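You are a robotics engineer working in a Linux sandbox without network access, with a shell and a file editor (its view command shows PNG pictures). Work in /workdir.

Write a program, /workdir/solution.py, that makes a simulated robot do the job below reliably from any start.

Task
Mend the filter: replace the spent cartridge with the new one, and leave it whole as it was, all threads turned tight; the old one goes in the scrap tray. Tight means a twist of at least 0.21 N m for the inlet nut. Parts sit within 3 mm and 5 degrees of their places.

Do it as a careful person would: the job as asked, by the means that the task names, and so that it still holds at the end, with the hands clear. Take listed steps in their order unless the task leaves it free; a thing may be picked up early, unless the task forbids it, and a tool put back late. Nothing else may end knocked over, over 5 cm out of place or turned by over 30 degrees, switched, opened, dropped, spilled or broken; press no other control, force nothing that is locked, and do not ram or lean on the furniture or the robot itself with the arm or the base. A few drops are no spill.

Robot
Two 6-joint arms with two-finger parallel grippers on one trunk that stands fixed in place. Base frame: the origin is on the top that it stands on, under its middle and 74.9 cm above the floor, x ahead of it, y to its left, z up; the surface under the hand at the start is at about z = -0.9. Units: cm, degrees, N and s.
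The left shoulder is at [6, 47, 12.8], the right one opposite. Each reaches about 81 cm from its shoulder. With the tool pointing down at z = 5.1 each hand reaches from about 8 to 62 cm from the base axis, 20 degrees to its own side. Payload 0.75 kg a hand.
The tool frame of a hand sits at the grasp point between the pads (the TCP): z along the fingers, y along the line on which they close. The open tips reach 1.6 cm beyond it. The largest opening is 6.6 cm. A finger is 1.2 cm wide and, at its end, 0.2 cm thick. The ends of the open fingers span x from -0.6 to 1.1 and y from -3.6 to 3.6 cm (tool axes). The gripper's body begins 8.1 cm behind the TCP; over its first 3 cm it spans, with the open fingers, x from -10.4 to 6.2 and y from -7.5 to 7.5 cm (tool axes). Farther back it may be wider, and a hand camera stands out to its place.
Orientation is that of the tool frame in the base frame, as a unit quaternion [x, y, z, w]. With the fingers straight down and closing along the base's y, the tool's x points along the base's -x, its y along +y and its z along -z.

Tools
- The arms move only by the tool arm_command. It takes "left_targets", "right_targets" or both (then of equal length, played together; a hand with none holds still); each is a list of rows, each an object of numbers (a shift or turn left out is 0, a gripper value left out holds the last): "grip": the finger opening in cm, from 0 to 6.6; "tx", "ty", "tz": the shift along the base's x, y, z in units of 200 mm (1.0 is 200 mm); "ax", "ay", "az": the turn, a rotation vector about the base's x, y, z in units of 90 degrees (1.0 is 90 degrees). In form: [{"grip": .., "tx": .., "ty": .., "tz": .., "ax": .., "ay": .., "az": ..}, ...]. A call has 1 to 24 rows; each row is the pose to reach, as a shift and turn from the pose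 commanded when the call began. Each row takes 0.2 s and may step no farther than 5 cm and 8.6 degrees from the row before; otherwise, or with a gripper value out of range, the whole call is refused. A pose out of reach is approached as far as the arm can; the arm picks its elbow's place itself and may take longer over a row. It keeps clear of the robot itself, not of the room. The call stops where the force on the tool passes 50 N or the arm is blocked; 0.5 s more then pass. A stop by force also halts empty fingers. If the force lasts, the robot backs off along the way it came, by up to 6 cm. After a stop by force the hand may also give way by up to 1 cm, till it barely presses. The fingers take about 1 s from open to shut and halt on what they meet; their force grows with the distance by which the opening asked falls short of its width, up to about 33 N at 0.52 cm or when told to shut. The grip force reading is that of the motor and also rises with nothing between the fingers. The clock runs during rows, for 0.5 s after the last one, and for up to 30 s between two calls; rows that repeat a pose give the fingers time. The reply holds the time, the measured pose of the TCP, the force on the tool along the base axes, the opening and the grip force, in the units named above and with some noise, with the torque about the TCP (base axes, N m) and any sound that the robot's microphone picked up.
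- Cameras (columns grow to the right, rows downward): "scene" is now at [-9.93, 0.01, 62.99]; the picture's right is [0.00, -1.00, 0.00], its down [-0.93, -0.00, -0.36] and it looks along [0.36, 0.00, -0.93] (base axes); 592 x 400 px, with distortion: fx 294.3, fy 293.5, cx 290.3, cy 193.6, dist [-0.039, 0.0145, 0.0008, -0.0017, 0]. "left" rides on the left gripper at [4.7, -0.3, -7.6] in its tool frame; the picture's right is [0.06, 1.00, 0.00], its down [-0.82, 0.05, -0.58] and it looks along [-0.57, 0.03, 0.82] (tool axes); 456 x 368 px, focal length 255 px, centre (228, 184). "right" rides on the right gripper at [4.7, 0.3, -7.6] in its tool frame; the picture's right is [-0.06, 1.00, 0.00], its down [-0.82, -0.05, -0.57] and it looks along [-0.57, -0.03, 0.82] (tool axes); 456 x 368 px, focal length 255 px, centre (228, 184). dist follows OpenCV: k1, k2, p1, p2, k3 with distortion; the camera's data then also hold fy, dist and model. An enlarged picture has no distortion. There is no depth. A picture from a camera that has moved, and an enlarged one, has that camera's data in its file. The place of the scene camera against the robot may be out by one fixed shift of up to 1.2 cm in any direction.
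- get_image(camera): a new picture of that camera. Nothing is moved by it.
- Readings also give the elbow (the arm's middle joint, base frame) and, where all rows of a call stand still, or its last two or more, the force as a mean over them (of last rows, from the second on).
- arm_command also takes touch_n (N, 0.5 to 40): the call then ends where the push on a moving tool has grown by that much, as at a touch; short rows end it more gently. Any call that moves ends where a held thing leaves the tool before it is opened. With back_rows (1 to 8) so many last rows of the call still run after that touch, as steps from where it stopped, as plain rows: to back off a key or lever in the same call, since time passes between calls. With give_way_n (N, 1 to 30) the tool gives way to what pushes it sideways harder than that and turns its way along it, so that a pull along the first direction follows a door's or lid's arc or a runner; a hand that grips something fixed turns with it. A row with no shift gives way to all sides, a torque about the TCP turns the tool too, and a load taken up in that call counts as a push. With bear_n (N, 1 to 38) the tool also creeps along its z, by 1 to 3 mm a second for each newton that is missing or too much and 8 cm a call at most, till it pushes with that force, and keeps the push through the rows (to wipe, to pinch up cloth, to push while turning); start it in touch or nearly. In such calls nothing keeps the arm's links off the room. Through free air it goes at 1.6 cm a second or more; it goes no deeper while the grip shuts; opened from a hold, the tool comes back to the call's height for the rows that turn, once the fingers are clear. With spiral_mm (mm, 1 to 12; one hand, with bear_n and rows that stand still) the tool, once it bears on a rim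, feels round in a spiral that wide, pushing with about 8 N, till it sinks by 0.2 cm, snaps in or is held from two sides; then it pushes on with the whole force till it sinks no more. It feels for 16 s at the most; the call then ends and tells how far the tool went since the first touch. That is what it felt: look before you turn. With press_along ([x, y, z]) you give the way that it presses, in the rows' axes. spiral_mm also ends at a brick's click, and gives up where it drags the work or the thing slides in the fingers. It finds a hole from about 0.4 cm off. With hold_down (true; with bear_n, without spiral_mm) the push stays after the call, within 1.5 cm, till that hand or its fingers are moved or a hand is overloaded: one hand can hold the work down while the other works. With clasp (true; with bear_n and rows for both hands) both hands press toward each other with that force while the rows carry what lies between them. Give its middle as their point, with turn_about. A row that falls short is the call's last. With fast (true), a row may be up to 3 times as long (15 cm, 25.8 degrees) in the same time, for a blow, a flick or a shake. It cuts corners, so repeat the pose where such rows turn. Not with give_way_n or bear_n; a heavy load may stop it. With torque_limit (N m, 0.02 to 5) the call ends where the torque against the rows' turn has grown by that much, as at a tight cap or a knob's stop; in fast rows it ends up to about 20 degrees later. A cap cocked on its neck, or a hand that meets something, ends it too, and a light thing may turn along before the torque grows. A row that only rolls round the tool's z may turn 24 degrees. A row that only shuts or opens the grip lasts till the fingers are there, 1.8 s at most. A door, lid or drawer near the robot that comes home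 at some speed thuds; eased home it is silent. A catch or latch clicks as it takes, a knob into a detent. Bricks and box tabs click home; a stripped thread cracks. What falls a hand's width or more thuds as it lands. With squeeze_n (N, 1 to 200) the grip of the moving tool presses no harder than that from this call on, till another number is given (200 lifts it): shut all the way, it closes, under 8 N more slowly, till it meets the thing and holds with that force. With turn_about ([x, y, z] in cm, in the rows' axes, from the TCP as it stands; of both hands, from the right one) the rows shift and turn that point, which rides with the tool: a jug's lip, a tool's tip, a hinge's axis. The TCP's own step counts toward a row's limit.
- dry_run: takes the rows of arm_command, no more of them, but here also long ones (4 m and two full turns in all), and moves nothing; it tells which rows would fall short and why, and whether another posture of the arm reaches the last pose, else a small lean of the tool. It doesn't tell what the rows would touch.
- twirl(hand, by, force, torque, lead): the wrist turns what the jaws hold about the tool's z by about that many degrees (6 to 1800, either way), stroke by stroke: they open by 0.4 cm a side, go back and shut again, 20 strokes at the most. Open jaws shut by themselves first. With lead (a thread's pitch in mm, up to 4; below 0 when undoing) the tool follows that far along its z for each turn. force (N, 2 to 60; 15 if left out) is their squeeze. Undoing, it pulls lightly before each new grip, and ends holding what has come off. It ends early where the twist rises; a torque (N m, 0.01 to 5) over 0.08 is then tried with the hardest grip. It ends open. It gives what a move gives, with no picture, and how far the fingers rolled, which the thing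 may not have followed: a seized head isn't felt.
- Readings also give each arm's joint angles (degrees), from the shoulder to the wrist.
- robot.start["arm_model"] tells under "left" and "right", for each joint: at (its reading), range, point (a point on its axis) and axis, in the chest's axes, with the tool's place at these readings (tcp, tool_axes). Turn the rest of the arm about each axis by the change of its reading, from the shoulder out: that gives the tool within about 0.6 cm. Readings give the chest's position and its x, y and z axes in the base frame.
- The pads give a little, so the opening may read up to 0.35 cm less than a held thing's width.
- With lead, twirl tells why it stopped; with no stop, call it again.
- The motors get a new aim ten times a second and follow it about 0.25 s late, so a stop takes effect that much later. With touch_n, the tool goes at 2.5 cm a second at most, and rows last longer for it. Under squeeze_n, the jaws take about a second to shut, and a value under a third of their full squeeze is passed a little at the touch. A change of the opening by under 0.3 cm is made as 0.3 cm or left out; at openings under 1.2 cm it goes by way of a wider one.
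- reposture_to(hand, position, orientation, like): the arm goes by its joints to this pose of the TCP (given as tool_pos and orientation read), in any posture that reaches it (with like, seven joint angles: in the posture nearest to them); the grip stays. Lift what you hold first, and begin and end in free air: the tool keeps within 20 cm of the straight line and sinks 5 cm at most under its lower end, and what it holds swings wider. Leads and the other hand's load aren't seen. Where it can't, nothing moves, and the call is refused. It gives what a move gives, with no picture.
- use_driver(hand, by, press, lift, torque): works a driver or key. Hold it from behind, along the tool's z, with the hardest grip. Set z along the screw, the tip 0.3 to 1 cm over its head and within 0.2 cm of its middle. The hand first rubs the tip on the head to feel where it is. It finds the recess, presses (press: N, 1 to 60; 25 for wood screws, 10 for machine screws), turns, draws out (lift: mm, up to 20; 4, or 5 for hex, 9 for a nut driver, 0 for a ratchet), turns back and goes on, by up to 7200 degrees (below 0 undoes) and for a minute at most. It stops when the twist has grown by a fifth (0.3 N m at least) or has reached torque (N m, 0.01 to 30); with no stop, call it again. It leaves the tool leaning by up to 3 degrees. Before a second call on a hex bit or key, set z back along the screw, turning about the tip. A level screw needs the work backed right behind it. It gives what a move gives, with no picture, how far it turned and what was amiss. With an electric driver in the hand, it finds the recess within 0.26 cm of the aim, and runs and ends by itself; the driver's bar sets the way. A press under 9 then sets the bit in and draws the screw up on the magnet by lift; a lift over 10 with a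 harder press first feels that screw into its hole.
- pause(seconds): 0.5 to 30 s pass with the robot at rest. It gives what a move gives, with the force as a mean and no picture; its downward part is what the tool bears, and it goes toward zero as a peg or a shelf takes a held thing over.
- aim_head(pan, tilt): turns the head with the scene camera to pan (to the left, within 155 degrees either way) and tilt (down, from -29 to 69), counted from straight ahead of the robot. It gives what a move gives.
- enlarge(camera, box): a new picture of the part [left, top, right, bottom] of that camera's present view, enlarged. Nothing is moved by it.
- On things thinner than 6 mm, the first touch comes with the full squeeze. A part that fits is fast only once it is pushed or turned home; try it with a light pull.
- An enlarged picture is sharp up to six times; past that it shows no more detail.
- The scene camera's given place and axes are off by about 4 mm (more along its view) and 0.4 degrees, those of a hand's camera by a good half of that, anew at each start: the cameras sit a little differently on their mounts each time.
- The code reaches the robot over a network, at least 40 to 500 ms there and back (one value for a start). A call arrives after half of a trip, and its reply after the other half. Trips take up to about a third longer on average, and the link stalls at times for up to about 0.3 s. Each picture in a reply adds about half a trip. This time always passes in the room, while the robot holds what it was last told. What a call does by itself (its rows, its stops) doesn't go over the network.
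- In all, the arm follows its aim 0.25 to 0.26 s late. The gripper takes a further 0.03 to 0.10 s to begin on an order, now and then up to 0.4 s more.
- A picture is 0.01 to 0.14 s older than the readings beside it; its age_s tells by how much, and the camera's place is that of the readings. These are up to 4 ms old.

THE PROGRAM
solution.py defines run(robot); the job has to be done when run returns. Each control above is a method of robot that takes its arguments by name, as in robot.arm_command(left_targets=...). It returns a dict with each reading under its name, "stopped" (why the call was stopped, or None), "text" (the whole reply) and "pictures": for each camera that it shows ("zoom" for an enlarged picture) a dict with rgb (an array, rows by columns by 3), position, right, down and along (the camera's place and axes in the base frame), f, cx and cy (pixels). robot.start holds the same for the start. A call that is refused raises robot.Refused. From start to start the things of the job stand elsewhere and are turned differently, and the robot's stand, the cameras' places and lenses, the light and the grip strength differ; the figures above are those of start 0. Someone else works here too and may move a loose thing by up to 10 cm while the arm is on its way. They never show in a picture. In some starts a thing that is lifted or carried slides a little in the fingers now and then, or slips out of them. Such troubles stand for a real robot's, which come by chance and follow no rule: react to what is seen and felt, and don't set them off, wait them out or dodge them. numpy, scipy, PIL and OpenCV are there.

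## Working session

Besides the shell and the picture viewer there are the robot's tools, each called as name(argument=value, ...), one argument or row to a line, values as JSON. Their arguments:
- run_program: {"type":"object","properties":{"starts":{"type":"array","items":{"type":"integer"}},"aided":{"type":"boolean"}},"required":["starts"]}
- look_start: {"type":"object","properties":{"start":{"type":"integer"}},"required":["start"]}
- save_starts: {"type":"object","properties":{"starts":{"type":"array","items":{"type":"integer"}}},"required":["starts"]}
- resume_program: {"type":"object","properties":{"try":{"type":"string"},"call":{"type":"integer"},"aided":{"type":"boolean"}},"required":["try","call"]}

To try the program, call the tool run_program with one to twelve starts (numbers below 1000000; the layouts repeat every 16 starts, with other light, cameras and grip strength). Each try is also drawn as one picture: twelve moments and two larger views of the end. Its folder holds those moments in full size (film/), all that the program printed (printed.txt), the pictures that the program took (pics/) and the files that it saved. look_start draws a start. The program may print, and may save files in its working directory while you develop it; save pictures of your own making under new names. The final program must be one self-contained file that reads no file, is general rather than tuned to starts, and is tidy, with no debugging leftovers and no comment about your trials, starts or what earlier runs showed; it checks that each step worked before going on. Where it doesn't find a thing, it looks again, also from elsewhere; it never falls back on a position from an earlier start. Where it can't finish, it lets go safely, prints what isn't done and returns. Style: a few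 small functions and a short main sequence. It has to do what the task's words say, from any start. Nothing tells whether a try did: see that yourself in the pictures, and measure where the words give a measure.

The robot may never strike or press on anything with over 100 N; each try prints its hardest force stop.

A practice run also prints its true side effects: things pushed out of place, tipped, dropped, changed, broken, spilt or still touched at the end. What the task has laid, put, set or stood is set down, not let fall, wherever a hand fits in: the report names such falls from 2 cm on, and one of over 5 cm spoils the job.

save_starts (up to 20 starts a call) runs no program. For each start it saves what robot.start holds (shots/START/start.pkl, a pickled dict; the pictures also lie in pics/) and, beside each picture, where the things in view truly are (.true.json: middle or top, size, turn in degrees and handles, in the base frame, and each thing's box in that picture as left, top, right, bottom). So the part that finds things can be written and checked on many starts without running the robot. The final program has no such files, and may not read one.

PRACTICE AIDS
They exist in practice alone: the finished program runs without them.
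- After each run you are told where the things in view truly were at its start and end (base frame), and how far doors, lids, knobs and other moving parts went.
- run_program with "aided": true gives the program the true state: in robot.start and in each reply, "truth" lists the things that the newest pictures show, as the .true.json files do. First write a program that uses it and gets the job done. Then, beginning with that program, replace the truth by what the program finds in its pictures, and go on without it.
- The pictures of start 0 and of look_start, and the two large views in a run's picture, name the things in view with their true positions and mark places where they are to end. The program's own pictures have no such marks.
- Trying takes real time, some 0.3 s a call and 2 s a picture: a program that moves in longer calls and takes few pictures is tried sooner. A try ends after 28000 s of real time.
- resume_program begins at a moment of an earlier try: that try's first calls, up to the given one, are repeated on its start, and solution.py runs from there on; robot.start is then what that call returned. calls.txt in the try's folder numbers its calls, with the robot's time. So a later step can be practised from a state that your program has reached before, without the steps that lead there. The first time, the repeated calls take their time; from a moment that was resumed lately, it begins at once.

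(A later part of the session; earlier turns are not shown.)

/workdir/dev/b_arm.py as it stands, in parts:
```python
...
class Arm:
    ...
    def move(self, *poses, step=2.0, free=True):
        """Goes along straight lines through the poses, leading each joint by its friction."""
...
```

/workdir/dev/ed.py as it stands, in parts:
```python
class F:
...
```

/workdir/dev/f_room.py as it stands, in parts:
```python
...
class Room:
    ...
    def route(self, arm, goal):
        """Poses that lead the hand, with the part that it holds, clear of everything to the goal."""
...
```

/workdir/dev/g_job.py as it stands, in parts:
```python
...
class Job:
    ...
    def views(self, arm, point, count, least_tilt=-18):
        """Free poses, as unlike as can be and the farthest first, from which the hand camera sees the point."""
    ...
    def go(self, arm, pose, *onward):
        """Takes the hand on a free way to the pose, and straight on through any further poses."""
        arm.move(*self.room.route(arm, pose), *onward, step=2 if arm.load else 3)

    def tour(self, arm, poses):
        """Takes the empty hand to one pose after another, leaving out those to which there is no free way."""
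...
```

```bash
cd /workdir && cat dev/f_room.py dev/a_base.py
```

```text
# ---------------------------------------------------------------- the room

HAND = np.array([[0, 6.2, -9.2, 1.9], [0, -6.2, -9.2, 1.9], [0, 3.3, -9.2, 2.2], [0, -3.3, -9.2, 2.2],
                 [0, 0, -10.5, 2.6], [5.1, 0, -8.3, 1.4], [-8.6, 0, -11.8, 3], [-5, 0, -13, 2.2],
                 [0, 0, -13, 3.4], [0, 0, -17, 3.6], [0, 0, -20.5, 3.8]])     # balls: x, y, z, radius
FINGER = np.array([[0, 0.2, 1, 0.7], [0, 0.6, -1.5, 1.3], [1, 1, -5.3, 1.8], [-1, 1, -5.3, 1.8]])
TRUNK = [(0, 0, 5.4, 5.5), (0, 0, 4.0, 8.6), (6, 47, 9, 15), (6, -47, 9, 15)]      # posts: x, y, radius, top
BLOCK = 2.4                   # height of the block that the filter stands on
WRIST, BONE = 20.0, 30.3      # lengths from the TCP to the wrist, and of the upper arm and forearm


class Part:
    """A round part: the circles [radius, height] that show from its top and from its base, its size and place."""

    def __init__(self, name, rims, base, radius, height, level, depth, slack, tilts=(0,), colour=None, tint=None):
        self.name, self.colour, self.tint = name, colour, tint                 # tint: the HSV range of a ring's rim
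        self.model = np.array(rims), np.array(base), radius, height, level     # level: of its top in the filter
        self.depth, self.tilts = depth, tilts     # how far under its top the TCP goes, and at which tilts
        self.slack = slack                        # how far it may slide in the fingers
        self.top = self.origin = self.seat = None     # where its top is, was last taken from, and belongs
        self.before = None                            # the scene before it was first moved
        self.resize(1.03)

    def resize(self, scale):
        self.scale = scale
        self.rims, self.base, self.radius, self.height, self.level = (value * scale for value in self.model)

    def ends(self, top, axis=UP):
        """The middles of its highest and its lowest circle."""
        return np.array([top, top + self.rims[:, 1].min() * axis])


class Room:
    """What stands on the table, and how well a hand keeps clear of it."""

    def __init__(self, parts):
        self.parts = parts
        self.table = -0.5      # roughly, till it is measured
        self.rod = self.leaflet = self.tray = self.bare = None

    def on_rod(self, top):
        return top is not None and norm(top[:2] - self.rod[:2]) < 1.5 and top[2] > self.table + 6

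    def in_tray(self, top):
        return self.tray is not None and np.abs((top - self.tray[0]) @ self.tray[1][:, :2]).max() < self.tray[2] - 1.5

    def others(self, part):
        """The round tops that could be mistaken for the part's."""
        tops = [other.top for other in self.parts if other is not part and other.top is not None]
        return tops + ([] if self.rod is None else [np.r_[self.rod[:2], self.table + 5]])

    def around(self, top):
        """The things that a hand has to come close to in order to hold a part here."""
        if self.on_rod(top):
            return ["filter"] + [part for part in self.parts if self.on_rod(part.top)]
        return ["tray"] if self.in_tray(top) else []

    def headroom(self, place):
        """The height from which the fingertips may go sideways here."""
        return self.rod[2] + 1.5 if norm(place[:2] - self.rod[:2]) < 4 else self.table

    def rise(self, part, top):
        """How far a part has to be lifted from here to be free."""
        return self.rod[2] - top[2] + part.height + 2.5 if self.on_rod(top) else 5

    def distance(self, points, skip=()):
        """How far the points are from everything but the table and the things to skip."""
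        posts = list(TRUNK)
        posts += [(*part.top[:2], part.radius, part.top[2]) for part in self.parts
                  if part.top is not None and part not in skip]
        if "filter" not in skip:
            posts += [(*self.rod[:2], radius, top) for radius, top in
                      ((5.8, self.table + BLOCK), (2.7, self.table + 5), (0.6, self.rod[2]))]
        x, y, z = np.moveaxis(points, -1, 0)
        gaps = [np.hypot((x - 0.5) * 0.949 + (z - 9) * 0.315, y) - 1.8]      # the mast
        for px, py, radius, top in posts:
            out, over = np.hypot(x - px, y - py) - radius, z - top
            gaps.append(np.where((out > 0) & (over > 0), np.hypot(out, over), np.maximum(out, over)))
        foot, into, half = self.leaflet
        deep, high = (points - foot) @ into, z - self.table
        gaps.append(np.max([0.32 * high - 0.947 * deep, deep - 21, high - 28.5,
                            np.abs((points - foot) @ np.cross(UP, into)) - half - 1], 0) - 0.5)
        if self.tray is not None and "tray" not in skip:
            middle, axes, half = self.tray
            gaps.append(np.maximum(np.abs((points - middle) @ axes[:, :2]).max(-1) - half, high - 3.8))
        return np.min(gaps, 0)

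    def clearance(self, arm, poses, skip=(), width=OPEN):
        """How far the arm keeps from the things and from the ends of its reach, at each pose."""
        finger = FINGER + [0, width / 2, 0, 0]
        balls = np.vstack([HAND, finger, finger * [1, -1, 1, 1]])
        R = arm.axes_at(poses)
        points = poses[:, None, :3] + balls[:, :3] @ R.transpose(0, 2, 1)
        wrist = poses[:, :3] - WRIST * R[:, :, 2]
        span = wrist - arm.shoulder
        length = norm(span)[:, None]
        lift = UP - span * span[:, 2:] / length ** 2
        elbow = span / 2 + lift / norm(lift)[:, None] * np.sqrt(np.maximum(BONE ** 2 - length ** 2 / 4, 0))
        ahead, left = (span - elbow) / BONE, np.cross(UP, span) / norm(span[:, :2])[:, None]
        straight, aside, down = ((way * R[:, :, 2]).sum(-1) for way in (ahead, left, np.cross(left, ahead)))
        bend = np.degrees(np.arctan2(np.hypot(aside, np.maximum(down, 0)), straight))      # a bend upward is no use
        forearm = np.stack([wrist + (elbow - span) * share for share in (0.2, 0.4, 0.6)], 1)
        gaps = self.distance(np.hstack([points, forearm]), skip) - np.r_[balls[:, 3], 4.7, 3.6, 3.3]
        outward = (elbow * span / norm(span[:, :2])[:, None])[:, :2].sum(-1)
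        return np.min([gaps.min(-1), (points[..., 2] - balls[:, 3]).min(-1) - self.table + 3,
                       2 * (59.5 - length[:, 0]), length[:, 0] - 18, outward + 15,
                       (bend - 12) / 4, (122 - bend) / 2], 0) - arm.caution

    def route(self, arm, goal):
        """Poses that lead the hand, with the part that it holds, clear of everything to the goal."""
        start, load = arm.pose, arm.load
        hang = load.height + arm.held[0][2] if load else TIP

        def corners(draws):
            poses = np.tile([start, start, goal, goal], (len(draws), 1, 1))
            poses[:, 1:3, :3] += draws.reshape(-1, 2, 3) * [14, 14, 12] + [0, 0, 8]
            return poses

        def gaps(paths):
            shares = np.linspace(0, 1, 8)[:, None]
            poses = (paths[:, :-1, None] * (1 - shares) + paths[:, 1:, None] * shares).reshape(-1, 6)
            gap = np.minimum(self.clearance(arm, poses, (), arm.width), poses[:, 2] - hang - self.table)
            if load:
                body = poses[:, None, :3] + np.linspace(0.7 * load.radius - hang, 0, 3)[:, None] * UP
                gap = np.minimum(gap, self.distance(body).min(-1) - 1.1 * load.radius)
            return gap.reshape(len(paths), -1)

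        def score(draws, _):
            paths = corners(draws)
            return -norm(np.diff(paths[..., :3], axis=1)).sum(-1) - 3 * (np.maximum(3 - gaps(paths), 0) ** 2).sum(-1)

        straight = gaps(np.linspace(start, goal, 4)[None])[0]
        ends = min(straight[0], straight[-1])
        if straight.min() > (2.5 if norm(goal[:3] - start[:3]) > 8 else min(2.5, ends - 0.3)):
            return [goal]
        path = corners(search(score, 400, [0.3] * 6, 7)[0][None])
        note("route", path[0, 1, :3] - start[:3], path[0, 2, :3] - goal[:3], ends, straight.min(), gaps(path).min())
        if gaps(path).min() < min(ends - 0.5, 0.2):
            raise Missed(f"the {arm.name} hand has no free way to {np.round(goal[:3], 1)}")
        return list(path[0, 1:])

    def holds(self, arm, part, tops, tilts=None, rolls=None):
        """For each tilt and each place of the part's top, the best pose to hold and lift it there, and its cost."""
        tilts, rolls = tilts or part.tilts, np.array(rolls or range(-150, 151, 15 if len(tops) == 1 else 30))
        poses = np.zeros((len(tilts), len(tops), len(rolls), 6))
        poses[..., :3], poses[..., 3] = (np.array(tops) - part.depth * UP)[:, None], rolls
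        poses[..., 4] = np.reshape(tilts, (-1, 1, 1))
        rise, skip = (self.rise(part, tops[0]), self.around(tops[0])) if len(tops) == 1 else (5, [])
        gap = np.min([self.clearance(arm, poses.reshape(-1, 6) + height * RISE, [part, *skip], 2 * part.radius + 1.5)
                      for height in np.linspace(0, rise, int(rise / 4) + 1)], 0).reshape(poses.shape[:3])
        cost = np.maximum(3.5 - gap, 0) ** 2 + 30 * np.maximum(0.8 - gap, 0)
        cost += (rolls / 70) ** 2 + (poses[..., 4] / 15) ** 2
        cost[(gap < -0.3) | (np.abs(rolls) > 150)] = np.inf
        return np.take_along_axis(poses, cost.argmin(2)[..., None, None], 2)[:, :, 0], cost.min(2)

    def spots(self, part, avoid=None):
        """Where the part's top could be with the part set aside, and how crowded or far each of these places is."""
        places, space = self.bare
        gap, away = self.distance(places + UP, [part]) - part.radius, norm((places - self.rod)[:, :2])
        cost = np.maximum(7 - gap, 0) ** 2 / 4 + np.maximum(8 - space, 0) ** 2 / 6
        cost += away / 10 + np.maximum(16 - away, 0) / 2
        if avoid is not None:
            cost += 8 * np.maximum(11 - norm((places - avoid)[:, :2]), 0)
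        good = (gap > 1.5) & (away < 36)
        return np.c_[places[good, :2], np.full(good.sum(), self.table + part.height)], cost[good]


"""Replaces the spent cartridge of the filter and puts the filter together again.

The filter is a rod that carries the cartridge, a pile of three rings, the housing and the inlet nut.
All parts are round, and are found by fitting their circles to the edges in a picture.
Units: cm, degrees, N and N m, in the base frame.
"""
from contextlib import suppress

import cv2
import numpy as np
from scipy import ndimage
from scipy.optimize import least_squares
from scipy.spatial.transform import Rotation

UP = np.array([0.0, 0.0, 1.0])
OPEN = 6.6        # widest opening of the fingers
TIP = 1.6         # how far the fingertips reach beyond the TCP
RISE = np.eye(6)[2]           # 1 cm up, as a change of a pose
JOINTS = [0, 1, 3, 4, 5, 6]   # the joints that an arm really has


class Trouble(Exception):
    """A step that cannot be finished."""


class Missed(Trouble):
    """A step that went amiss and is worth another try."""


class Lost(Missed):
    """A part has fallen, or is not where or as it should be."""


def turn(vector):
    """Rotation matrix of a rotation vector in degrees."""
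    return cv2.Rodrigues(np.radians(np.asarray(vector, float)))[0]


def turn_of(matrix):
    """Rotation vector in degrees of a rotation matrix."""
    return Rotation.from_matrix(matrix).as_rotvec(degrees=True)


def norm(vector):
    return np.linalg.norm(vector, axis=-1)


def spiral(number):
    """The sideways shift of a try with this number, on a spiral that begins anew after ten tries."""
    return turn(137 * number * UP) @ [0.09 * (number % 10) ** 0.5, 0, 0]


def across(axis):
    """Two unit vectors square to an axis and to each other."""
    first = np.cross(axis, [0, 1, 1])
    first /= norm(first)[..., None]
    return first, np.cross(axis, first)
```

```bash
cd /workdir && cat dev/b_arm.py; cat dev/final.sh dev/build.sh; cat dev/x_edge.py
```

```text
# ---------------------------------------------------------------- the arms

class Arm:
    """One arm, with its joint offsets and its joint friction made up for.

    A pose is [x, y, z, roll, tilt, lean]: the true place of the TCP, the hand's turn about the
    vertical from the line shoulder-TCP, and its tilts from straight down, forward and sideways.
    """

    def __init__(self, robot, name):
        self.robot, self.name = robot, name
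        model = robot.start["arm_model"][name]
        chest = np.array(robot.start["chest position"])
        self.zero = np.array(model["at"])[JOINTS]
        self.points = np.array(model["point"])[JOINTS] + chest
        self.axes = np.array(model["axis"])[JOINTS]
        self.axes /= norm(self.axes)[:, None]
        self.tool = (np.array(model["tcp"]) + chest,
                     Rotation.from_matrix(np.array(model["tool_axes"]).T).as_matrix())
        self.shoulder = self.points[1]
        self.home = np.array([27, 42 * np.sign(self.shoulder[1]), 33, 0, 0, 0])   # out of the scene camera's way
        self.errors = np.zeros(12)    # joint offsets, then shift and turn of the camera on its mount
        self.play = np.array([0.18, 0.78, 0.45, 0.2, 0.22, 0.22])   # lag of each joint by friction
        self.bias = np.array([0, -0.9, -0.2, 0, 0, 0])   # lag of each joint by weight
        self.way = np.zeros(6)        # the way that each joint last moved
        self.caution = 0              # room that it is given on top, once it has been stopped
        self.calibrated = False
        self.load, self.held = None, None     # the part in the fingers; its top and axis in the tool's frame
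        self.read(robot.start)
        self.sync()
        camera, (place, R) = Picture(robot.start["pictures"][name], self), self.reading
        self.camera = camera, (camera.place - place) @ R, R.T @ camera.axes

    def forward(self, joints):
        """Place and axes of the tool, and the Jacobian, at these joint angles."""
        R, shift, axes, points = np.eye(3), np.zeros(3), [], []
        for axis, point, angle in zip(self.axes, self.points, joints - self.zero):
            axes.append(R @ axis)
            points.append(R @ point + shift)
            R = R @ turn(axis * angle)
            shift = points[-1] - R @ point
        place, axes = R @ self.tool[0] + shift, np.array(axes)
        return place, R @ self.tool[1], np.vstack([np.radians(np.cross(axes, place - points)).T, axes.T])

    def inverse(self, place, R, joints):
        """The joint angles, near these, that give the tool this place and these axes."""
        for _ in range(30):
            now, R_now, jacobian = self.forward(joints)
            miss = np.r_[place - now, turn_of(R @ R_now.T)]
            if np.abs(miss).max() < 1e-3:
                return joints
            step = np.linalg.lstsq(jacobian, miss, rcond=1e-4)[0]
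            joints = joints + step / max(1, np.abs(step).max() / 20)
        raise Trouble(f"the {self.name} hand cannot reach {np.round(place, 1)}")

    def correct(self, joints, place, R, offsets):
        """Where a frame on the hand truly is, from where it is read."""
        read, R_read, _ = self.forward(joints)
        true, R_true, _ = self.forward(joints + offsets)
        change = R_true @ R_read.T
        return true + change @ (place - read), change @ R

    def heading(self, place):
        return np.degrees(np.arctan2(place[..., 1] - self.shoulder[1], place[..., 0] - self.shoulder[0]))

    def axes_at(self, pose):
        angles = np.stack([self.heading(pose) + pose[..., 3], 180 - pose[..., 4], pose[..., 5]], -1)
        return Rotation.from_euler("ZYX", angles, degrees=True).as_matrix()

    def read(self, reply):
        self.reply = reply
        self.joints = np.array(reply[self.name + "_joint angles"])[JOINTS]
        self.width = reply[self.name + "_grip_width"]
        self.push, self.twist = reply[self.name + "_force"][2], reply[self.name + "_torque"][2]
        self.reading = (np.array(reply[self.name + "_tool_pos"]),
                        Rotation.from_quat(reply[self.name + "_orientation"]).as_matrix())

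    def frame(self):
        """True place and axes of the tool."""
        return self.correct(self.joints, *self.reading, self.errors[:6])

    def height(self):
        return self.frame()[0][2]

    def where(self):
        """True pose of the tool."""
        place, R = self.frame()
        a, b, c = Rotation.from_matrix(R @ turn([0, 180, 0])).as_euler("ZYX", degrees=True)
        return np.r_[place, (a - self.heading(place) + 180) % 360 - 180, -b, -c]

    def adopt(self, errors):
        self.errors = errors
        self.pose = self.where()

    def sync(self):
        """Takes the present reading as the commanded pose."""
        self.aim, self.wanted, self.pose = self.reading, self.joints, self.where()

    def send(self, joint_rows, widest=8.4, **options):
        """Commands rows of joint angles, dividing steps that are too long; False if a torque limit ends them."""
        frames = [self.aim]
        for joints in joint_rows:
            (before, R_before), (place, R, _) = frames[-1], self.forward(joints)
            shift, spin = place - before, turn_of(R @ R_before.T)
            shares = np.linspace(0, 1, int(max(norm(shift) / 4.8, norm(spin) / widest)) + 2)[1:]
            frames += [(before + share * shift, turn(share * spin) @ R_before) for share in shares]
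        for first in range(1, len(frames), 24):
            steps = [np.r_[(place - self.aim[0]) / 20, turn_of(R @ self.aim[1].T) / 90]
                     for place, R in frames[first:first + 24]]
            rows = [dict(zip(("tx", "ty", "tz", "ax", "ay", "az"), step.tolist())) for step in steps]
            self.read(self.robot.arm_command(**{self.name + "_targets": rows}, **options))
            self.aim = frames[first + len(rows) - 1]
            stop = self.reply["stopped"] or "out of reach" in self.reply["text"] and "out of reach"
            if stop:
                self.sync()
                if "torque" in stop:
                    return False
                if "held thing" in stop:
                    raise Lost(f"a part has left the {self.name} hand")
                self.caution += 0.6
                raise Missed(f"the {self.name} hand did not get there ({stop})")
        return True

    def joints_for(self, pose):
        offsets = self.errors[:6]
        return self.inverse(pose[:3], self.axes_at(pose), self.wanted + offsets) - offsets

    def learn(self):
        """Updates the lags from how far the arm came to rest from where it should, in free air."""
        lag = np.clip(self.wanted - self.inverse(*self.reading, self.joints), -1.5, 1.5)
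        self.bias = np.clip(self.bias + 0.5 * lag, -3, 3)
        self.play = np.clip(self.play + 0.15 * lag * self.way, 0.1, 1.6)

    def move(self, *poses, step=2.0, free=True):
        """Goes along straight lines through the poses, leading each joint by its friction."""
        rows = []
        for pose in between([self.pose, *poses], step):
            joints = self.joints_for(pose)
            self.way = np.clip(self.way + (joints - self.wanted) / 0.12, -1, 1)
            self.wanted, self.pose = joints, pose
            rows.append(joints + self.bias + self.way * self.play)
        self.send(rows)
        if free:
            self.learn()

    def settle(self, within=0.06, tries=8):
        """Comes at the pose anew, as from above, until the tool rests this close to it."""
        lower = self.joints_for(self.pose - RISE) - self.wanted
        for _ in range(tries):
            miss = self.frame()[0] - self.pose[:3]
            if norm(miss[:2]) < within and abs(miss[2]) < 2.5 * within:
                return
            self.way = np.where(lower < 0, -1.0, 1.0)
            end = self.wanted + self.bias + self.way * self.play
            back = [2 * self.play + 0.6] * 2 + [0.7, 0.35, 0]
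            self.send([end - self.way * amount for amount in back])
            if self.push < 13:      # else it has come down on something
                self.learn()

    def ease(self):
        """Stops pushing or pulling on what holds the hand back."""
        self.pose = np.r_[self.pose[:2], self.height(), self.pose[3:]]
        self.wanted = self.joints_for(self.pose)
        self.send([self.wanted + self.bias + self.way * self.play])

    def lower(self, height, step=0.3):
        """Goes down toward this height in short steps; tells whether it came to rest on something."""
        felt = [(self.push, self.height() - self.pose[2])]
        while self.pose[2] > height:
            self.move(self.pose - step * RISE, free=False)
            felt.append((self.push, self.height() - self.pose[2]))
            push, lag = felt[-1] - np.maximum(np.min(felt[-4:], 0), [-np.inf, -0.2])
            note("low", *felt[-1], norm((self.where() - self.pose)[:2]))
            if lag > 0.4 or (lag > 0.08 and push > 6):
                self.ease()
                return True
        return False

    def draw_up(self, height):
        """Raises the fingertips to this height, if they are lower."""
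        if self.pose[2] < height + TIP:
            self.move(self.pose + (height + TIP - self.pose[2]) * RISE, step=1.5)

    def pull(self):
        """Pulls up lightly; tells whether what the fingers hold came along."""
        height = self.height()
        for _ in range(4):
            self.move(self.pose + 0.2 * RISE, free=False)
            note("low", self.push, self.height() - height)
            if self.push < -13 and self.height() < height + 0.08:
                break
        return self.height() > height + 0.35

    def roll(self, to, pace=15, **options):
        """Turns the last joint alone; tells whether it got there."""
        step = np.zeros(6)
        step[5] = (self.pose[3] - to) * np.sign(self.axes[5] @ self.tool[1][:, 2])
        base = self.inverse(*self.aim, self.wanted)
        count = int(abs(step[5]) / pace) + 1
        self.wanted, self.pose = self.wanted + step, np.r_[self.pose[:3], to, self.pose[4:]]
        return self.send([base + step * (i + 1) / count for i in range(count)], 24, **options)

    def grip(self, width):
        self.read(self.robot.arm_command(**{self.name + "_targets": [{"grip": float(min(width, OPEN))}]}))

    def held_top(self):
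        place, R = self.frame()
        return place + R @ self.held[0]

    def pose_for(self, top, roll):
        """The pose in which the held part stands upright with its top here."""
        offset, axis = self.held
        pose = np.r_[top, roll, np.degrees([np.arcsin(-axis[0]), np.arctan2(-axis[1], -axis[2])])]
        return np.r_[top - self.axes_at(pose) @ offset, pose[3:]]

    def snap(self, points, radius):
        """A picture of the hand camera, enlarged on balls round the points."""
        (camera, offset, axes), (place, R) = self.camera, self.frame()
        camera.place, camera.axes = place + R @ offset, R @ axes
        return camera.enlarge(self.robot, points, radius)

    def start_out(self):
        """Takes the hand from wherever it is to its home, in the usual posture."""
        inward, height = (self.shoulder - self.pose[:3])[:2], max(self.pose[2], min(self.pose[2] + 4, self.home[2]))
        self.move(np.r_[self.pose[:2] + 5 * inward / norm(inward), height, self.pose[3:]], self.home, step=3)
        pose, R = self.home, self.axes_at(self.home)
        self.read(self.robot.reposture_to(
            hand=self.name, position=pose[:3].tolist(), orientation=Rotation.from_matrix(R).as_quat().tolist(),
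            like=self.reply[self.name + "_joint angles"]))
        self.sync()
        self.aim, self.way = (pose[:3], R), np.zeros(6)


def between(poses, step):
    """Poses along straight lines, at most a step or 5 degrees apart, slowing down at the end."""
    out = []
    for a, b in zip(poses, poses[1:]):
        a, b = np.asarray(a, float), np.asarray(b, float)
        angle = norm(b[3:] - a[3:]) + 3 * norm(b[:2] - a[:2]) * 0.6
        count = int(max(norm(b[:3] - a[:3]) / step, angle / 6)) + 1
        out += [a + (b - a) * i / count for i in range(1, count + 1)]
    before = out[-2] if len(out) > 1 else np.asarray(poses[0], float)
    return out[:-1] + [before + (out[-1] - before) * part for part in (0.6, 0.87, 1)]


# the finished program: the parts without the notes
cd /workdir/dev && cat a_base.py b_arm.py c_pic.py d_rim.py e_scene.py f_room.py g_job.py | grep -v '^ *note(' | python3 -c "import sys;print(sys.stdin.read().rstrip())" > ../solution.py && python3 -m py_compile ../solution.py && rm -rf ../__pycache__ && grep -c note ../solution.py; wc -l ../solution.py
cd /workdir/dev && cat a_base.py b_arm.py c_pic.py d_rim.py e_scene.py f_room.py g_job.py devlog.py "$@" > ../solution.py && python3 -m py_compile ../solution.py && rm -rf ../__pycache__

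# experiment: one ring is stood on its edge, and its place forgotten
_bring=Job.bring
def bring(self,part,goal):
    _bring(self,part,goal)
    if part is not self.pile or goal!=ASIDE: return
    chaos=np.random.default_rng(int(self.robot.start['pictures']['scene']['rgb'].sum()))
    k=int(chaos.choice([0,1,1,2,2,2])); self.split(part)
    for ring in self.rings[:k+1]: self.carry(ring,ASIDE)
    print('edge',ring.name,end='; '); arm=self.worker
    pick=self.room.holds(arm,ring,[ring.top+(ring.depth+0.8)*UP],[50])[0][0,0]
    pick[:3]=ring.top-max(ring.depth+0.9,0.3)*UP-1.2*arm.axes_at(pick)[:,2]
    spots,crowd=self.room.spots(ring); puts,cost=self.room.holds(arm,ring,spots,[-40])
    put=puts[0,(cost[0]+crowd/3+chaos.uniform(0,60,len(crowd))).argmin()]; put[2]=self.room.table+ring.radius+0.92
    self.turns=lambda *a:[(0,arm,pick,put,ring.top,UP,2*ring.radius)]
    with suppress(Missed): self.rescue(ring,ring.top,UP)
    del self.turns
    self.back_off(); ring.top=None; note('DROP edge',ring.name,put)
    self.carry(ring,ASIDE)
    _bring(self,part,goal)
Job.bring=bring
```

```bash
cd /workdir/dev && cat ed.py && grep -n "tour" g_job.py; python3 - <<'E'
from ed import F
with F('g_job.py') as r:
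    r('''            for pose in self.views(arm, np.r_[near[:2], self.room.table + 13], 4):
                self.go(arm, pose)
''','''            for _ in self.tour(arm, self.views(arm, np.r_[near[:2], self.room.table + 13], 4)):
''')
    r('''        for pose in self.views(arm, place, 12, 12):
            self.go(arm, pose)
''','''        for _ in self.tour(arm, self.views(arm, place, 12, 12)):
''')
    r('''    def clear_away(self, but=None):
''','''    def tour(self, arm, poses):
        """Takes the empty hand to one pose after another, leaving out those to which there is no free way."""
        for pose in poses:
            try:
                way = self.room.route(arm, pose)
            except Missed:
                continue
            arm.move(*way, step=3)
            yield pose

    def clear_away(self, but=None):
''')
E
grep -n "tour" g_job.py; cd .. && sh dev/build.sh x_edge.py && echo built
```

```text
class F:
    def __init__(s,n): s.n='/workdir/dev/'+n; s.s=open(s.n).read()
    def __enter__(s): return s
    def __call__(s,a,b):
        assert s.s.count(a)==1,(a,s.s.count(a)); s.s=s.s.replace(a,b)
    def __exit__(s,t,*a):
        if t is None: open(s.n,'w').write(s.s)
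53:            for _ in self.tour(arm, self.views(arm, np.r_[near[:2], self.room.table + 13], 4)):
235:    def tour(self, arm, poses):
392:        for _ in self.tour(arm, self.views(arm, place, 12, 12)):
built
```

run_program(
  starts=[468,466,462,470],
  aided=true,
)

```text
start 468: the program ran to its end; ended at 2230 s after 1183 calls; force stops 0; side effects: none; picture: runs/092_start468/film.png
truly, at the start (base frame, cm): new cartridge middle [8.3, -9.4, 1.8], turned 59.0 degrees; filter housing middle [10.7, 9.0, 8.7], turned -96.0 degrees; inlet nut middle [10.7, 9.0, 14.9], turned -139.0 degrees; scrap top [4.3, -25.5, 0.4], turned -96.0 degrees; leaflet middle [35.3, -0.8, 13.3], turned -84.0 degrees; scrap tray middle [4.3, -25.5, 1.8], turned -96.0 degrees
truly, at the end (base frame, cm): filter housing middle [10.7, 9.1, 8.7], turned -86.0 degrees; inlet nut middle [10.7, 9.0, 14.6], turned 102.0 degrees; spent cartridge middle [4.2, -25.0, 2.2], turned -48.0 degrees; scrap top [4.3, -25.5, 0.4], turned -96.0 degrees; scrap tray middle [4.3, -25.5, 1.8], turned -96.0 degrees
edge sediment pad; The filter is mended.

start 466: the program ran to its end; ended at 2077 s after 1076 calls; force stops 0; side effects: none; picture: runs/092_start466/film.png
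truly, at the start (base frame, cm): new cartridge middle [9.3, -7.4, 1.3], turned -179.0 degrees; filter housing middle [12.4, 10.3, 8.2], turned -90.0 degrees; inlet nut middle [12.4, 10.3, 14.2], turned -90.0 degrees; scrap top [9.2, -24.6, -0.2], turned -90.0 degrees; leaflet middle [33.6, 14.0, 13.4], turned -75.0 degrees; scrap tray middle [9.2, -24.6, 1.2], turned -90.0 degrees
truly, at the end (base frame, cm): filter housing middle [12.4, 10.3, 8.2], turned -91.0 degrees; inlet nut middle [12.4, 10.3, 14.2], turned 146.0 degrees; spent cartridge middle [9.0, -24.8, 1.7], turned -166.0 degrees; scrap top [9.2, -24.6, -0.2], turned -90.0 degrees; leaflet middle [33.6, 14.0, 13.4], turned -75.0 degrees; scrap tray middle [9.2, -24.6, 1.2], turned -90.0 degrees
edge bead cup; The filter is mended.

start 462: the program ran to its end; ended at 1922 s after 1122 calls; force stops 0; side effects: none; picture: runs/092_start462/film.png
truly, at the start (base frame, cm): new cartridge middle [18.6, 11.9, 1.0], turned 135.0 degrees; filter housing middle [12.1, -9.1, 7.7], turned 102.0 degrees; inlet nut middle [12.1, -9.1, 13.6], turned 7.0 degrees; scrap top [8.0, 25.8, -0.4], turned 102.0 degrees; scrap tray middle [8.0, 25.8, 1.0], turned 102.0 degrees
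truly, at the end (base frame, cm): filter housing middle [12.1, -9.2, 7.7], turned 62.0 degrees; inlet nut middle [12.1, -9.1, 13.5], turned 176.0 degrees; spent cartridge middle [7.9, 24.5, 1.4], turned 57.0 degrees; scrap top [8.0, 25.8, -0.4], turned 102.0 degrees; scrap tray middle [8.0, 25.8, 1.0], turned 102.0 degrees
edge bead cup; The filter is mended.

start 470: the program ran to its end; ended at 2581 s after 1139 calls; force stops 0; side effects: none; picture: runs/092_start470/film.png
truly, at the start (base frame, cm): new cartridge middle [12.8, -8.5, 1.2], turned -123.0 degrees; filter housing middle [12.6, 12.6, 8.2], turned -100.0 degrees; inlet nut middle [12.6, 12.6, 14.5], turned -37.0 degrees; scrap top [3.7, -21.4, -0.3], turned -100.0 degrees; leaflet middle [39.3, 14.1, 12.4], turned -118.0 degrees
truly, at the end (base frame, cm): filter housing middle [12.6, 12.6, 8.2], turned -100.0 degrees; inlet nut middle [12.6, 12.6, 14.2], turned -42.0 degrees; spent cartridge middle [3.9, -21.0, 1.6], turned -133.0 degrees; scrap top [3.7, -21.4, -0.3], turned -100.0 degrees; leaflet middle [39.3, 14.1, 12.4], turned -118.0 degrees; scrap tray middle [3.7, -21.4, 1.0], turned -100.0 degrees
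edge sediment pad; The filter is mended.
```

```bash
cd /workdir && sh dev/final.sh; awk 'length>120' solution.py | wc -l; cp solution.py dev/final_v6.py; mkdir -p dev/keep6 && cp dev/[a-g]_*.py dev/keep6/; diff dev/final_v5.py solution.py
```

```text
0
1358 ../solution.py
0
433c433
<     mask = tint and tinted(picture.rgb, tint)
---
>     mask = tint and tinted(picture.rgb * (1 if axis[2] > 0.7 else 3.5), tint)      # a face on edge is in shadow
723c723
< GREEN, WHITE, ORANGE = [(90, 0.3, 60), (160, 1, 255)], [(0, 0, 155), (360, 0.25, 255)], [(10, 0.45, 140), (55, 1, 255)]
---
> GREEN, WHITE, ORANGE = [(90, 0.3, 45), (160, 1, 999)], [(0, 0, 155), (360, 0.3, 999)], [(8, 0.45, 140), (55, 1, 999)]
766,767c766
<             for pose in self.views(arm, np.r_[near[:2], self.room.table + 13], 4):
<                 self.go(arm, pose)
---
>             for _ in self.tour(arm, self.views(arm, np.r_[near[:2], self.room.table + 13], 4)):
940a940,949
>     def tour(self, arm, poses):
>         """Takes the empty hand to one pose after another, leaving out those to which there is no free way."""
>         for pose in poses:
>             try:
>                 way = self.room.route(arm, pose)
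>             except Missed:
>                 continue
>             arm.move(*way, step=3)
>             yield pose
> 
1082,1083c1091
<         for pose in self.views(arm, place, 12, 12):
<             self.go(arm, pose)
---
>         for _ in self.tour(arm, self.views(arm, place, 12, 12)):
```

run_program(
  starts=[8000,8001,8002,8003,8004,8005,8006,8007,8008,8009,8010,8011],
)

```text
start 8000: the program ran to its end; ended at 1032 s after 564 calls; force stops 0; side effects: none; picture: runs/093_start8000/film.png
truly, at the start (base frame, cm): new cartridge middle [9.6, -3.0, 0.9], turned 155.0 degrees; filter housing middle [9.9, 11.0, 7.5], turned -100.0 degrees; inlet nut middle [9.9, 11.0, 13.3], turned -94.0 degrees; scrap top [1.1, -23.0, -0.5], turned -100.0 degrees
truly, at the end (base frame, cm): filter housing middle [9.9, 11.0, 7.5], turned -102.0 degrees; inlet nut middle [9.9, 11.0, 13.2], turned 54.0 degrees; spent cartridge middle [0.9, -22.5, 1.3], turned -129.0 degrees; scrap top [1.1, -23.0, -0.5], turned -100.0 degrees
The filter is mended.

start 8001: the program ran to its end; ended at 1122 s after 571 calls; force stops 0; side effects: none; picture: runs/093_start8001/film.png
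truly, at the start (base frame, cm): new cartridge middle [8.6, -9.6, 1.2], turned -152.0 degrees; filter housing middle [17.4, 9.0, 7.8], turned -94.0 degrees; inlet nut middle [17.4, 9.0, 13.7], turned 126.0 degrees; scrap top [12.1, -25.8, -0.2], turned -94.0 degrees; leaflet middle [44.8, 6.5, 13.4], turned -114.0 degrees; scrap tray middle [12.1, -25.8, 1.1], turned -94.0 degrees
truly, at the end (base frame, cm): filter housing middle [17.4, 8.9, 7.8], turned -94.0 degrees; inlet nut middle [17.4, 9.0, 13.4], turned -159.0 degrees; spent cartridge middle [11.6, -26.3, 1.6], turned -142.0 degrees; scrap top [12.1, -25.8, -0.2], turned -94.0 degrees; scrap tray middle [12.1, -25.8, 1.1], turned -94.0 degrees
The filter is mended.

start 8002: the program ran to its end; ended at 969 s after 600 calls; force stops 0; side effects: none; picture: runs/093_start8002/film.png
truly, at the start (base frame, cm): new cartridge middle [9.3, -7.4, 1.3], turned -179.0 degrees; filter housing middle [12.4, 10.3, 8.2], turned -90.0 degrees; inlet nut middle [12.4, 10.3, 14.2], turned -90.0 degrees; scrap top [9.2, -24.6, -0.2], turned -90.0 degrees; leaflet middle [33.6, 14.0, 13.4], turned -75.0 degrees; scrap tray middle [9.2, -24.6, 1.2], turned -90.0 degrees
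truly, at the end (base frame, cm): filter housing middle [12.4, 10.3, 8.2], turned -90.0 degrees; inlet nut middle [12.4, 10.3, 14.2], turned 143.0 degrees; spent cartridge middle [9.0, -24.3, 1.7], turned -31.0 degrees; scrap top [9.2, -24.5, -0.2], turned -90.0 degrees; leaflet middle [33.6, 14.0, 13.4], turned -75.0 degrees; scrap tray middle [9.2, -24.5, 1.2], turned -90.0 degrees
The filter is mended.

start 8003: the program ran to its end; ended at 408 s after 216 calls; force stops 0; side effects: none; picture: runs/093_start8003/film.png
truly, at the start (base frame, cm): new cartridge middle [16.7, -8.2, 1.0], turned 142.0 degrees; filter housing middle [14.4, 8.7, 7.7], turned -99.0 degrees; inlet nut middle [14.4, 8.7, 13.5], turned 56.0 degrees; scrap top [5.8, -25.4, -0.5], turned -99.0 degrees; leaflet middle [44.2, 17.0, 11.6], turned -104.0 degrees; scrap tray middle [5.8, -25.4, 0.8], turned -99.0 degrees
truly, at the end (base frame, cm): new cartridge middle [16.7, -8.2, 1.0], turned 142.0 degrees; filter housing middle [14.4, 8.6, 7.7], turned -99.0 degrees; inlet nut middle [9.1, 35.3, 0.6], turned 123.0 degrees; scrap top [5.8, -25.4, -0.5], turned -99.0 degrees; leaflet middle [44.2, 17.0, 11.6], turned -104.0 degrees; scrap tray middle [5.8, -25.4, 0.8], turned -99.0 degrees
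Stopped, as no hand can get at the inlet nut. Not done: inlet nut set aside; housing set aside; pile of rings set aside; spent cartridge put in the scrap tray; new cartridge fitted to the filter; pile of rings fitted to the filter; housing fitted to the filter; inlet nut fitted to the filter.

start 8004: the program ran to its end; ended at 1098 s after 662 calls; force stops 0; side effects: none; picture: runs/093_start8004/film.png
truly, at the start (base frame, cm): new cartridge middle [8.3, -9.4, 1.8], turned 59.0 degrees; filter housing middle [10.7, 9.0, 8.7], turned -96.0 degrees; inlet nut middle [10.7, 9.0, 14.9], turned -139.0 degrees; scrap top [4.3, -25.5, 0.4], turned -96.0 degrees; leaflet middle [35.3, -0.8, 13.3], turned -84.0 degrees; scrap tray middle [4.3, -25.5, 1.8], turned -96.0 degrees
truly, at the end (base frame, cm): filter housing middle [10.7, 9.1, 8.7], turned -98.0 degrees; inlet nut middle [10.7, 9.0, 14.6], turned 113.0 degrees; spent cartridge middle [4.3, -24.6, 2.2], turned -116.0 degrees; scrap top [4.3, -25.5, 0.4], turned -96.0 degrees; scrap tray middle [4.3, -25.5, 1.8], turned -96.0 degrees
The filter is mended.

start 8005: the program ran to its end; ended at 1069 s after 606 calls; force stops 0; side effects: none; picture: runs/093_start8005/film.png
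truly, at the start (base frame, cm): new cartridge middle [27.8, 7.3, 0.9], turned -83.0 degrees; filter housing middle [19.8, 11.9, 7.6], turned -93.0 degrees; inlet nut middle [19.8, 11.9, 13.7], turned 64.0 degrees; scrap top [15.2, -22.9, -0.6], turned -93.0 degrees; leaflet middle [43.9, -2.3, 11.5], turned -89.0 degrees; scrap tray middle [15.2, -22.9, 0.7], turned -93.0 degrees
truly, at the end (base frame, cm): new cartridge middle [19.8, 11.9, 5.8], turned -107.0 degrees; filter housing middle [19.8, 11.9, 7.6], turned -95.0 degrees; inlet nut middle [19.8, 11.9, 13.5], turned -50.0 degrees; spent cartridge middle [14.4, -22.6, 1.3], turned -143.0 degrees; scrap top [15.2, -22.9, -0.6], turned -93.0 degrees; scrap tray middle [15.2, -22.9, 0.7], turned -93.0 degrees
The filter is mended.

start 8006: the program ran to its end; ended at 1201 s after 620 calls; force stops 0; side effects: none; picture: runs/093_start8006/film.png
truly, at the start (base frame, cm): new cartridge middle [12.8, -8.5, 1.2], turned -123.0 degrees; filter housing middle [12.6, 12.6, 8.2], turned -100.0 degrees; inlet nut middle [12.6, 12.6, 14.5], turned -37.0 degrees; scrap top [3.7, -21.4, -0.3], turned -100.0 degrees; leaflet middle [39.3, 14.1, 12.4], turned -118.0 degrees
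truly, at the end (base frame, cm): filter housing middle [12.5, 12.6, 8.2], turned -102.0 degrees; inlet nut middle [12.6, 12.6, 14.2], turned -51.0 degrees; spent cartridge middle [3.9, -21.0, 1.6], turned -134.0 degrees; scrap top [3.7, -21.4, -0.3], turned -100.0 degrees; leaflet middle [39.3, 14.1, 12.4], turned -118.0 degrees; scrap tray middle [3.7, -21.4, 1.0], turned -100.0 degrees
The filter is mended.

start 8007: the program ran to its end; ended at 1289 s after 610 calls; force stops 0; side effects: none; picture: runs/093_start8007/film.png
truly, at the start (base frame, cm): new cartridge middle [23.7, 7.1, 1.7], turned -136.0 degrees; filter housing middle [13.4, 8.3, 8.6], turned -78.0 degrees; inlet nut middle [13.4, 8.3, 14.6], turned 46.0 degrees; scrap top [22.2, -12.8, 0.3], turned -163.0 degrees; leaflet middle [45.1, 18.4, 13.7], turned -73.0 degrees; scrap tray middle [22.2, -12.8, 1.5], turned -163.0 degrees
truly, at the end (base frame, cm): new cartridge middle [13.4, 8.4, 6.8], turned 167.0 degrees; filter housing middle [13.4, 8.4, 8.6], turned -79.0 degrees; inlet nut middle [13.4, 8.3, 14.5], turned 6.0 degrees; spent cartridge middle [21.5, -12.6, 2.1], turned -95.0 degrees; scrap top [22.2, -12.8, 0.3], turned -163.0 degrees; leaflet middle [45.1, 18.4, 13.7], turned -73.0 degrees; scrap tray middle [22.2, -12.8, 1.5], turned -163.0 degrees
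The filter is mended.

start 8008: the program ran to its end; ended at 1029 s after 571 calls; force stops 0; side effects: none; picture: runs/093_start8008/film.png
truly, at the start (base frame, cm): new cartridge middle [17.5, 6.9, 1.8], turned -60.0 degrees; filter housing middle [13.8, -11.4, 8.8], turned 100.0 degrees; inlet nut middle [13.8, -11.4, 14.8], turned 40.0 degrees; scrap top [10.4, 23.6, 0.4], turned 100.0 degrees; scrap tray middle [10.4, 23.6, 1.7], turned 100.0 degrees
truly, at the end (base frame, cm): filter housing middle [13.8, -11.3, 8.8], turned 99.0 degrees; inlet nut middle [13.8, -11.4, 14.7], turned -74.0 degrees; spent cartridge middle [10.6, 22.8, 2.2], turned 60.0 degrees; scrap top [10.4, 23.6, 0.4], turned 100.0 degrees; scrap tray middle [10.4, 23.6, 1.7], turned 100.0 degrees
The filter is mended.

start 8009: the program ran to its end; ended at 1119 s after 671 calls; force stops 0; side effects: none; picture: runs/093_start8009/film.png
truly, at the start (base frame, cm): new cartridge middle [5.6, -9.0, 0.9], turned -131.0 degrees; filter housing middle [8.6, 4.4, 7.5], turned -93.0 degrees; inlet nut middle [8.6, 4.4, 13.3], turned 14.0 degrees; scrap top [1.7, -23.3, -0.5], turned -102.0 degrees; leaflet middle [24.5, -1.5, 11.6], turned -100.0 degrees; scrap tray middle [1.7, -23.3, 0.7], turned -102.0 degrees
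truly, at the end (base frame, cm): filter housing middle [8.6, 4.5, 7.5], turned -94.0 degrees; inlet nut middle [8.6, 4.4, 13.2], turned -40.0 degrees; spent cartridge middle [1.5, -23.0, 1.3], turned -32.0 degrees; scrap top [1.7, -23.3, -0.5], turned -102.0 degrees
The filter is mended.

start 8010: the program ran to its end; ended at 1094 s after 643 calls; force stops 0; side effects: none; picture: runs/093_start8010/film.png
truly, at the start (base frame, cm): new cartridge middle [11.0, 4.1, 1.1], turned 127.0 degrees; filter housing middle [20.3, 10.6, 7.7], turned -96.0 degrees; inlet nut middle [20.3, 10.6, 13.4], turned 51.0 degrees; scrap top [7.6, -17.1, -0.2], turned 76.0 degrees; leaflet middle [39.9, -4.1, 12.5], turned -98.0 degrees; scrap tray middle [7.6, -17.1, 1.1], turned 76.0 degrees
truly, at the end (base frame, cm): filter housing middle [20.2, 10.5, 7.7], turned -98.0 degrees; inlet nut middle [20.3, 10.6, 13.3], turned -30.0 degrees; spent cartridge middle [8.2, -16.6, 1.5], turned -115.0 degrees; scrap top [7.6, -17.3, -0.2], turned 76.0 degrees
The filter is mended.

start 8011: the program ran to its end; ended at 958 s after 581 calls; force stops 0; side effects: none; picture: runs/093_start8011/film.png
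truly, at the start (base frame, cm): new cartridge middle [15.0, -9.4, 1.2], turned 27.0 degrees; filter housing middle [11.9, 10.8, 7.9], turned -85.0 degrees; inlet nut middle [11.9, 10.8, 13.8], turned 128.0 degrees; scrap top [12.2, -24.3, -0.2], turned -85.0 degrees; leaflet middle [35.8, 9.7, 12.8], turned -75.0 degrees; scrap tray middle [12.2, -24.3, 1.1], turned -85.0 degrees
truly, at the end (base frame, cm): filter housing middle [11.9, 10.8, 7.9], turned -85.0 degrees; inlet nut middle [11.9, 10.8, 13.7], turned 165.0 degrees; spent cartridge middle [11.7, -24.6, 1.6], turned -152.0 degrees; scrap top [12.2, -24.3, -0.2], turned -85.0 degrees; scrap tray middle [12.2, -24.3, 1.1], turned -85.0 degrees; leaflet middle [35.8, 9.7, 12.8], turned -75.0 degrees
The filter is mended.
```

View /workdir/runs/093_start8003/film.png

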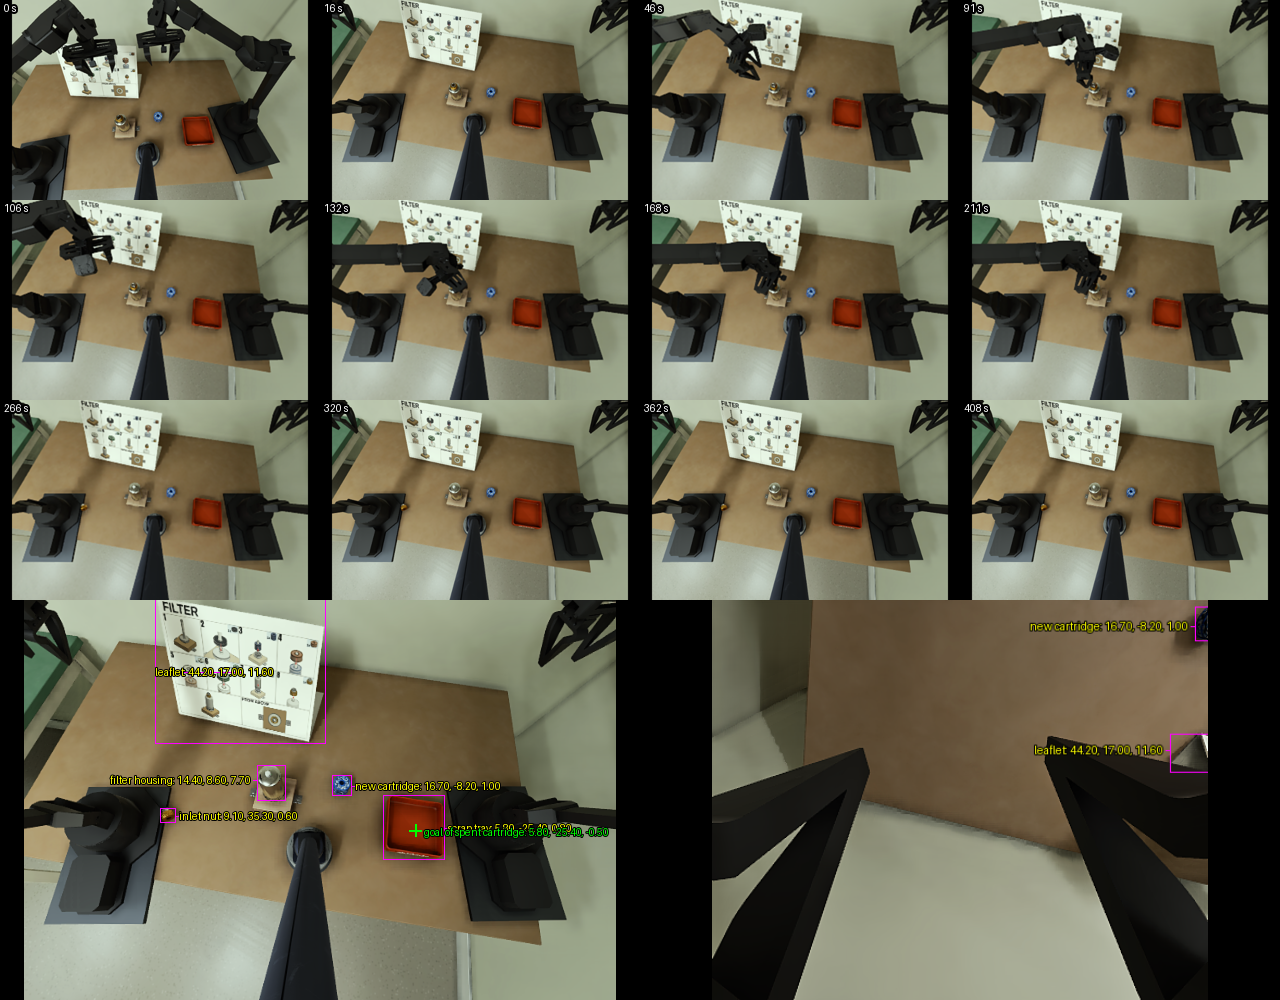

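```bash
cd /workdir; ls runs/093_start8003 runs/093_start8003/pics | tail -60; tail -75 runs/093_start8003/calls.txt | cut -c1-220
```

```text
198_zoom.json
198_zoom.png
199_zoom.json
199_zoom.png
200_zoom.json
200_zoom.png
201_zoom.json
201_zoom.png
202_zoom.json
202_zoom.png
204_scene.json
204_scene.png
205_zoom.json
205_zoom.png
206_zoom.json
206_zoom.png
207_zoom.json
207_zoom.png
208_zoom.json
208_zoom.png
209_zoom.json
209_zoom.png
211_scene.json
211_scene.png
214_zoom.json
214_zoom.png
216_zoom.json
216_zoom.png
224_scene.json
224_scene.png
225_zoom.json
225_zoom.png
226_zoom.json
226_zoom.png
227_zoom.json
227_zoom.png
228_zoom.json
228_zoom.png
229_zoom.json
229_zoom.png
230_zoom.json
230_zoom.png
232_scene.json
232_scene.png
233_zoom.json
233_zoom.png
234_zoom.json
234_zoom.png
235_zoom.json
235_zoom.png
236_zoom.json
236_zoom.png
237_zoom.json
237_zoom.png
239_scene.json
239_scene.png
242_zoom.json
242_zoom.png
246_zoom.json
246_zoom.png
142 269.2 s enlarge
143 270.5 s aim_head
144 270.7 s get_image
145 270.9 s enlarge
146 271.3 s enlarge
147 271.9 s enlarge
148 272.2 s enlarge
149 272.6 s enlarge
150 273.9 s aim_head
151 274.1 s get_image
152 280.2 s arm_command
153 280.3 s enlarge
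154 286.5 s arm_command
155 286.7 s enlarge
156 296.6 s arm_command
157 301.7 s arm_command
158 301.9 s enlarge
159 312.0 s arm_command
160 312.8 s arm_command
161 314.9 s arm_command
162 319.1 s arm_command
163 320.3 s aim_head
164 320.4 s get_image
165 320.7 s enlarge
166 321.0 s enlarge
167 321.8 s enlarge
168 322.2 s enlarge
169 322.5 s enlarge
170 322.9 s enlarge
171 324.3 s aim_head
172 324.5 s get_image
173 324.7 s enlarge
174 325.1 s enlarge
175 325.7 s enlarge
176 326.1 s enlarge
177 326.4 s enlarge
178 327.8 s aim_head
179 328.0 s get_image
180 334.1 s arm_command
181 335.8 s arm_command
182 335.9 s enlarge
183 342.0 s arm_command
184 342.2 s enlarge
185 352.5 s arm_command
186 353.8 s arm_command
187 354.7 s arm_command
188 356.8 s arm_command
189 361.2 s arm_command
190 362.3 s aim_head
191 362.5 s get_image
192 362.8 s enlarge
193 363.1 s enlarge
194 363.8 s enlarge
195 364.2 s enlarge
196 364.6 s enlarge
197 364.9 s enlarge
198 366.3 s aim_head
199 366.4 s get_image
200 366.7 s enlarge
201 367.0 s enlarge
202 367.8 s enlarge
203 368.1 s enlarge
204 368.5 s enlarge
205 369.9 s aim_head
206 370.1 s get_image
207 376.2 s arm_command
208 377.6 s arm_command
209 377.8 s enlarge
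210 388.2 s arm_command
211 392.5 s arm_command
212 392.6 s enlarge
213 398.1 s arm_command
214 400.2 s arm_command
215 406.2 s arm_command
216 407.7 s arm_command
```

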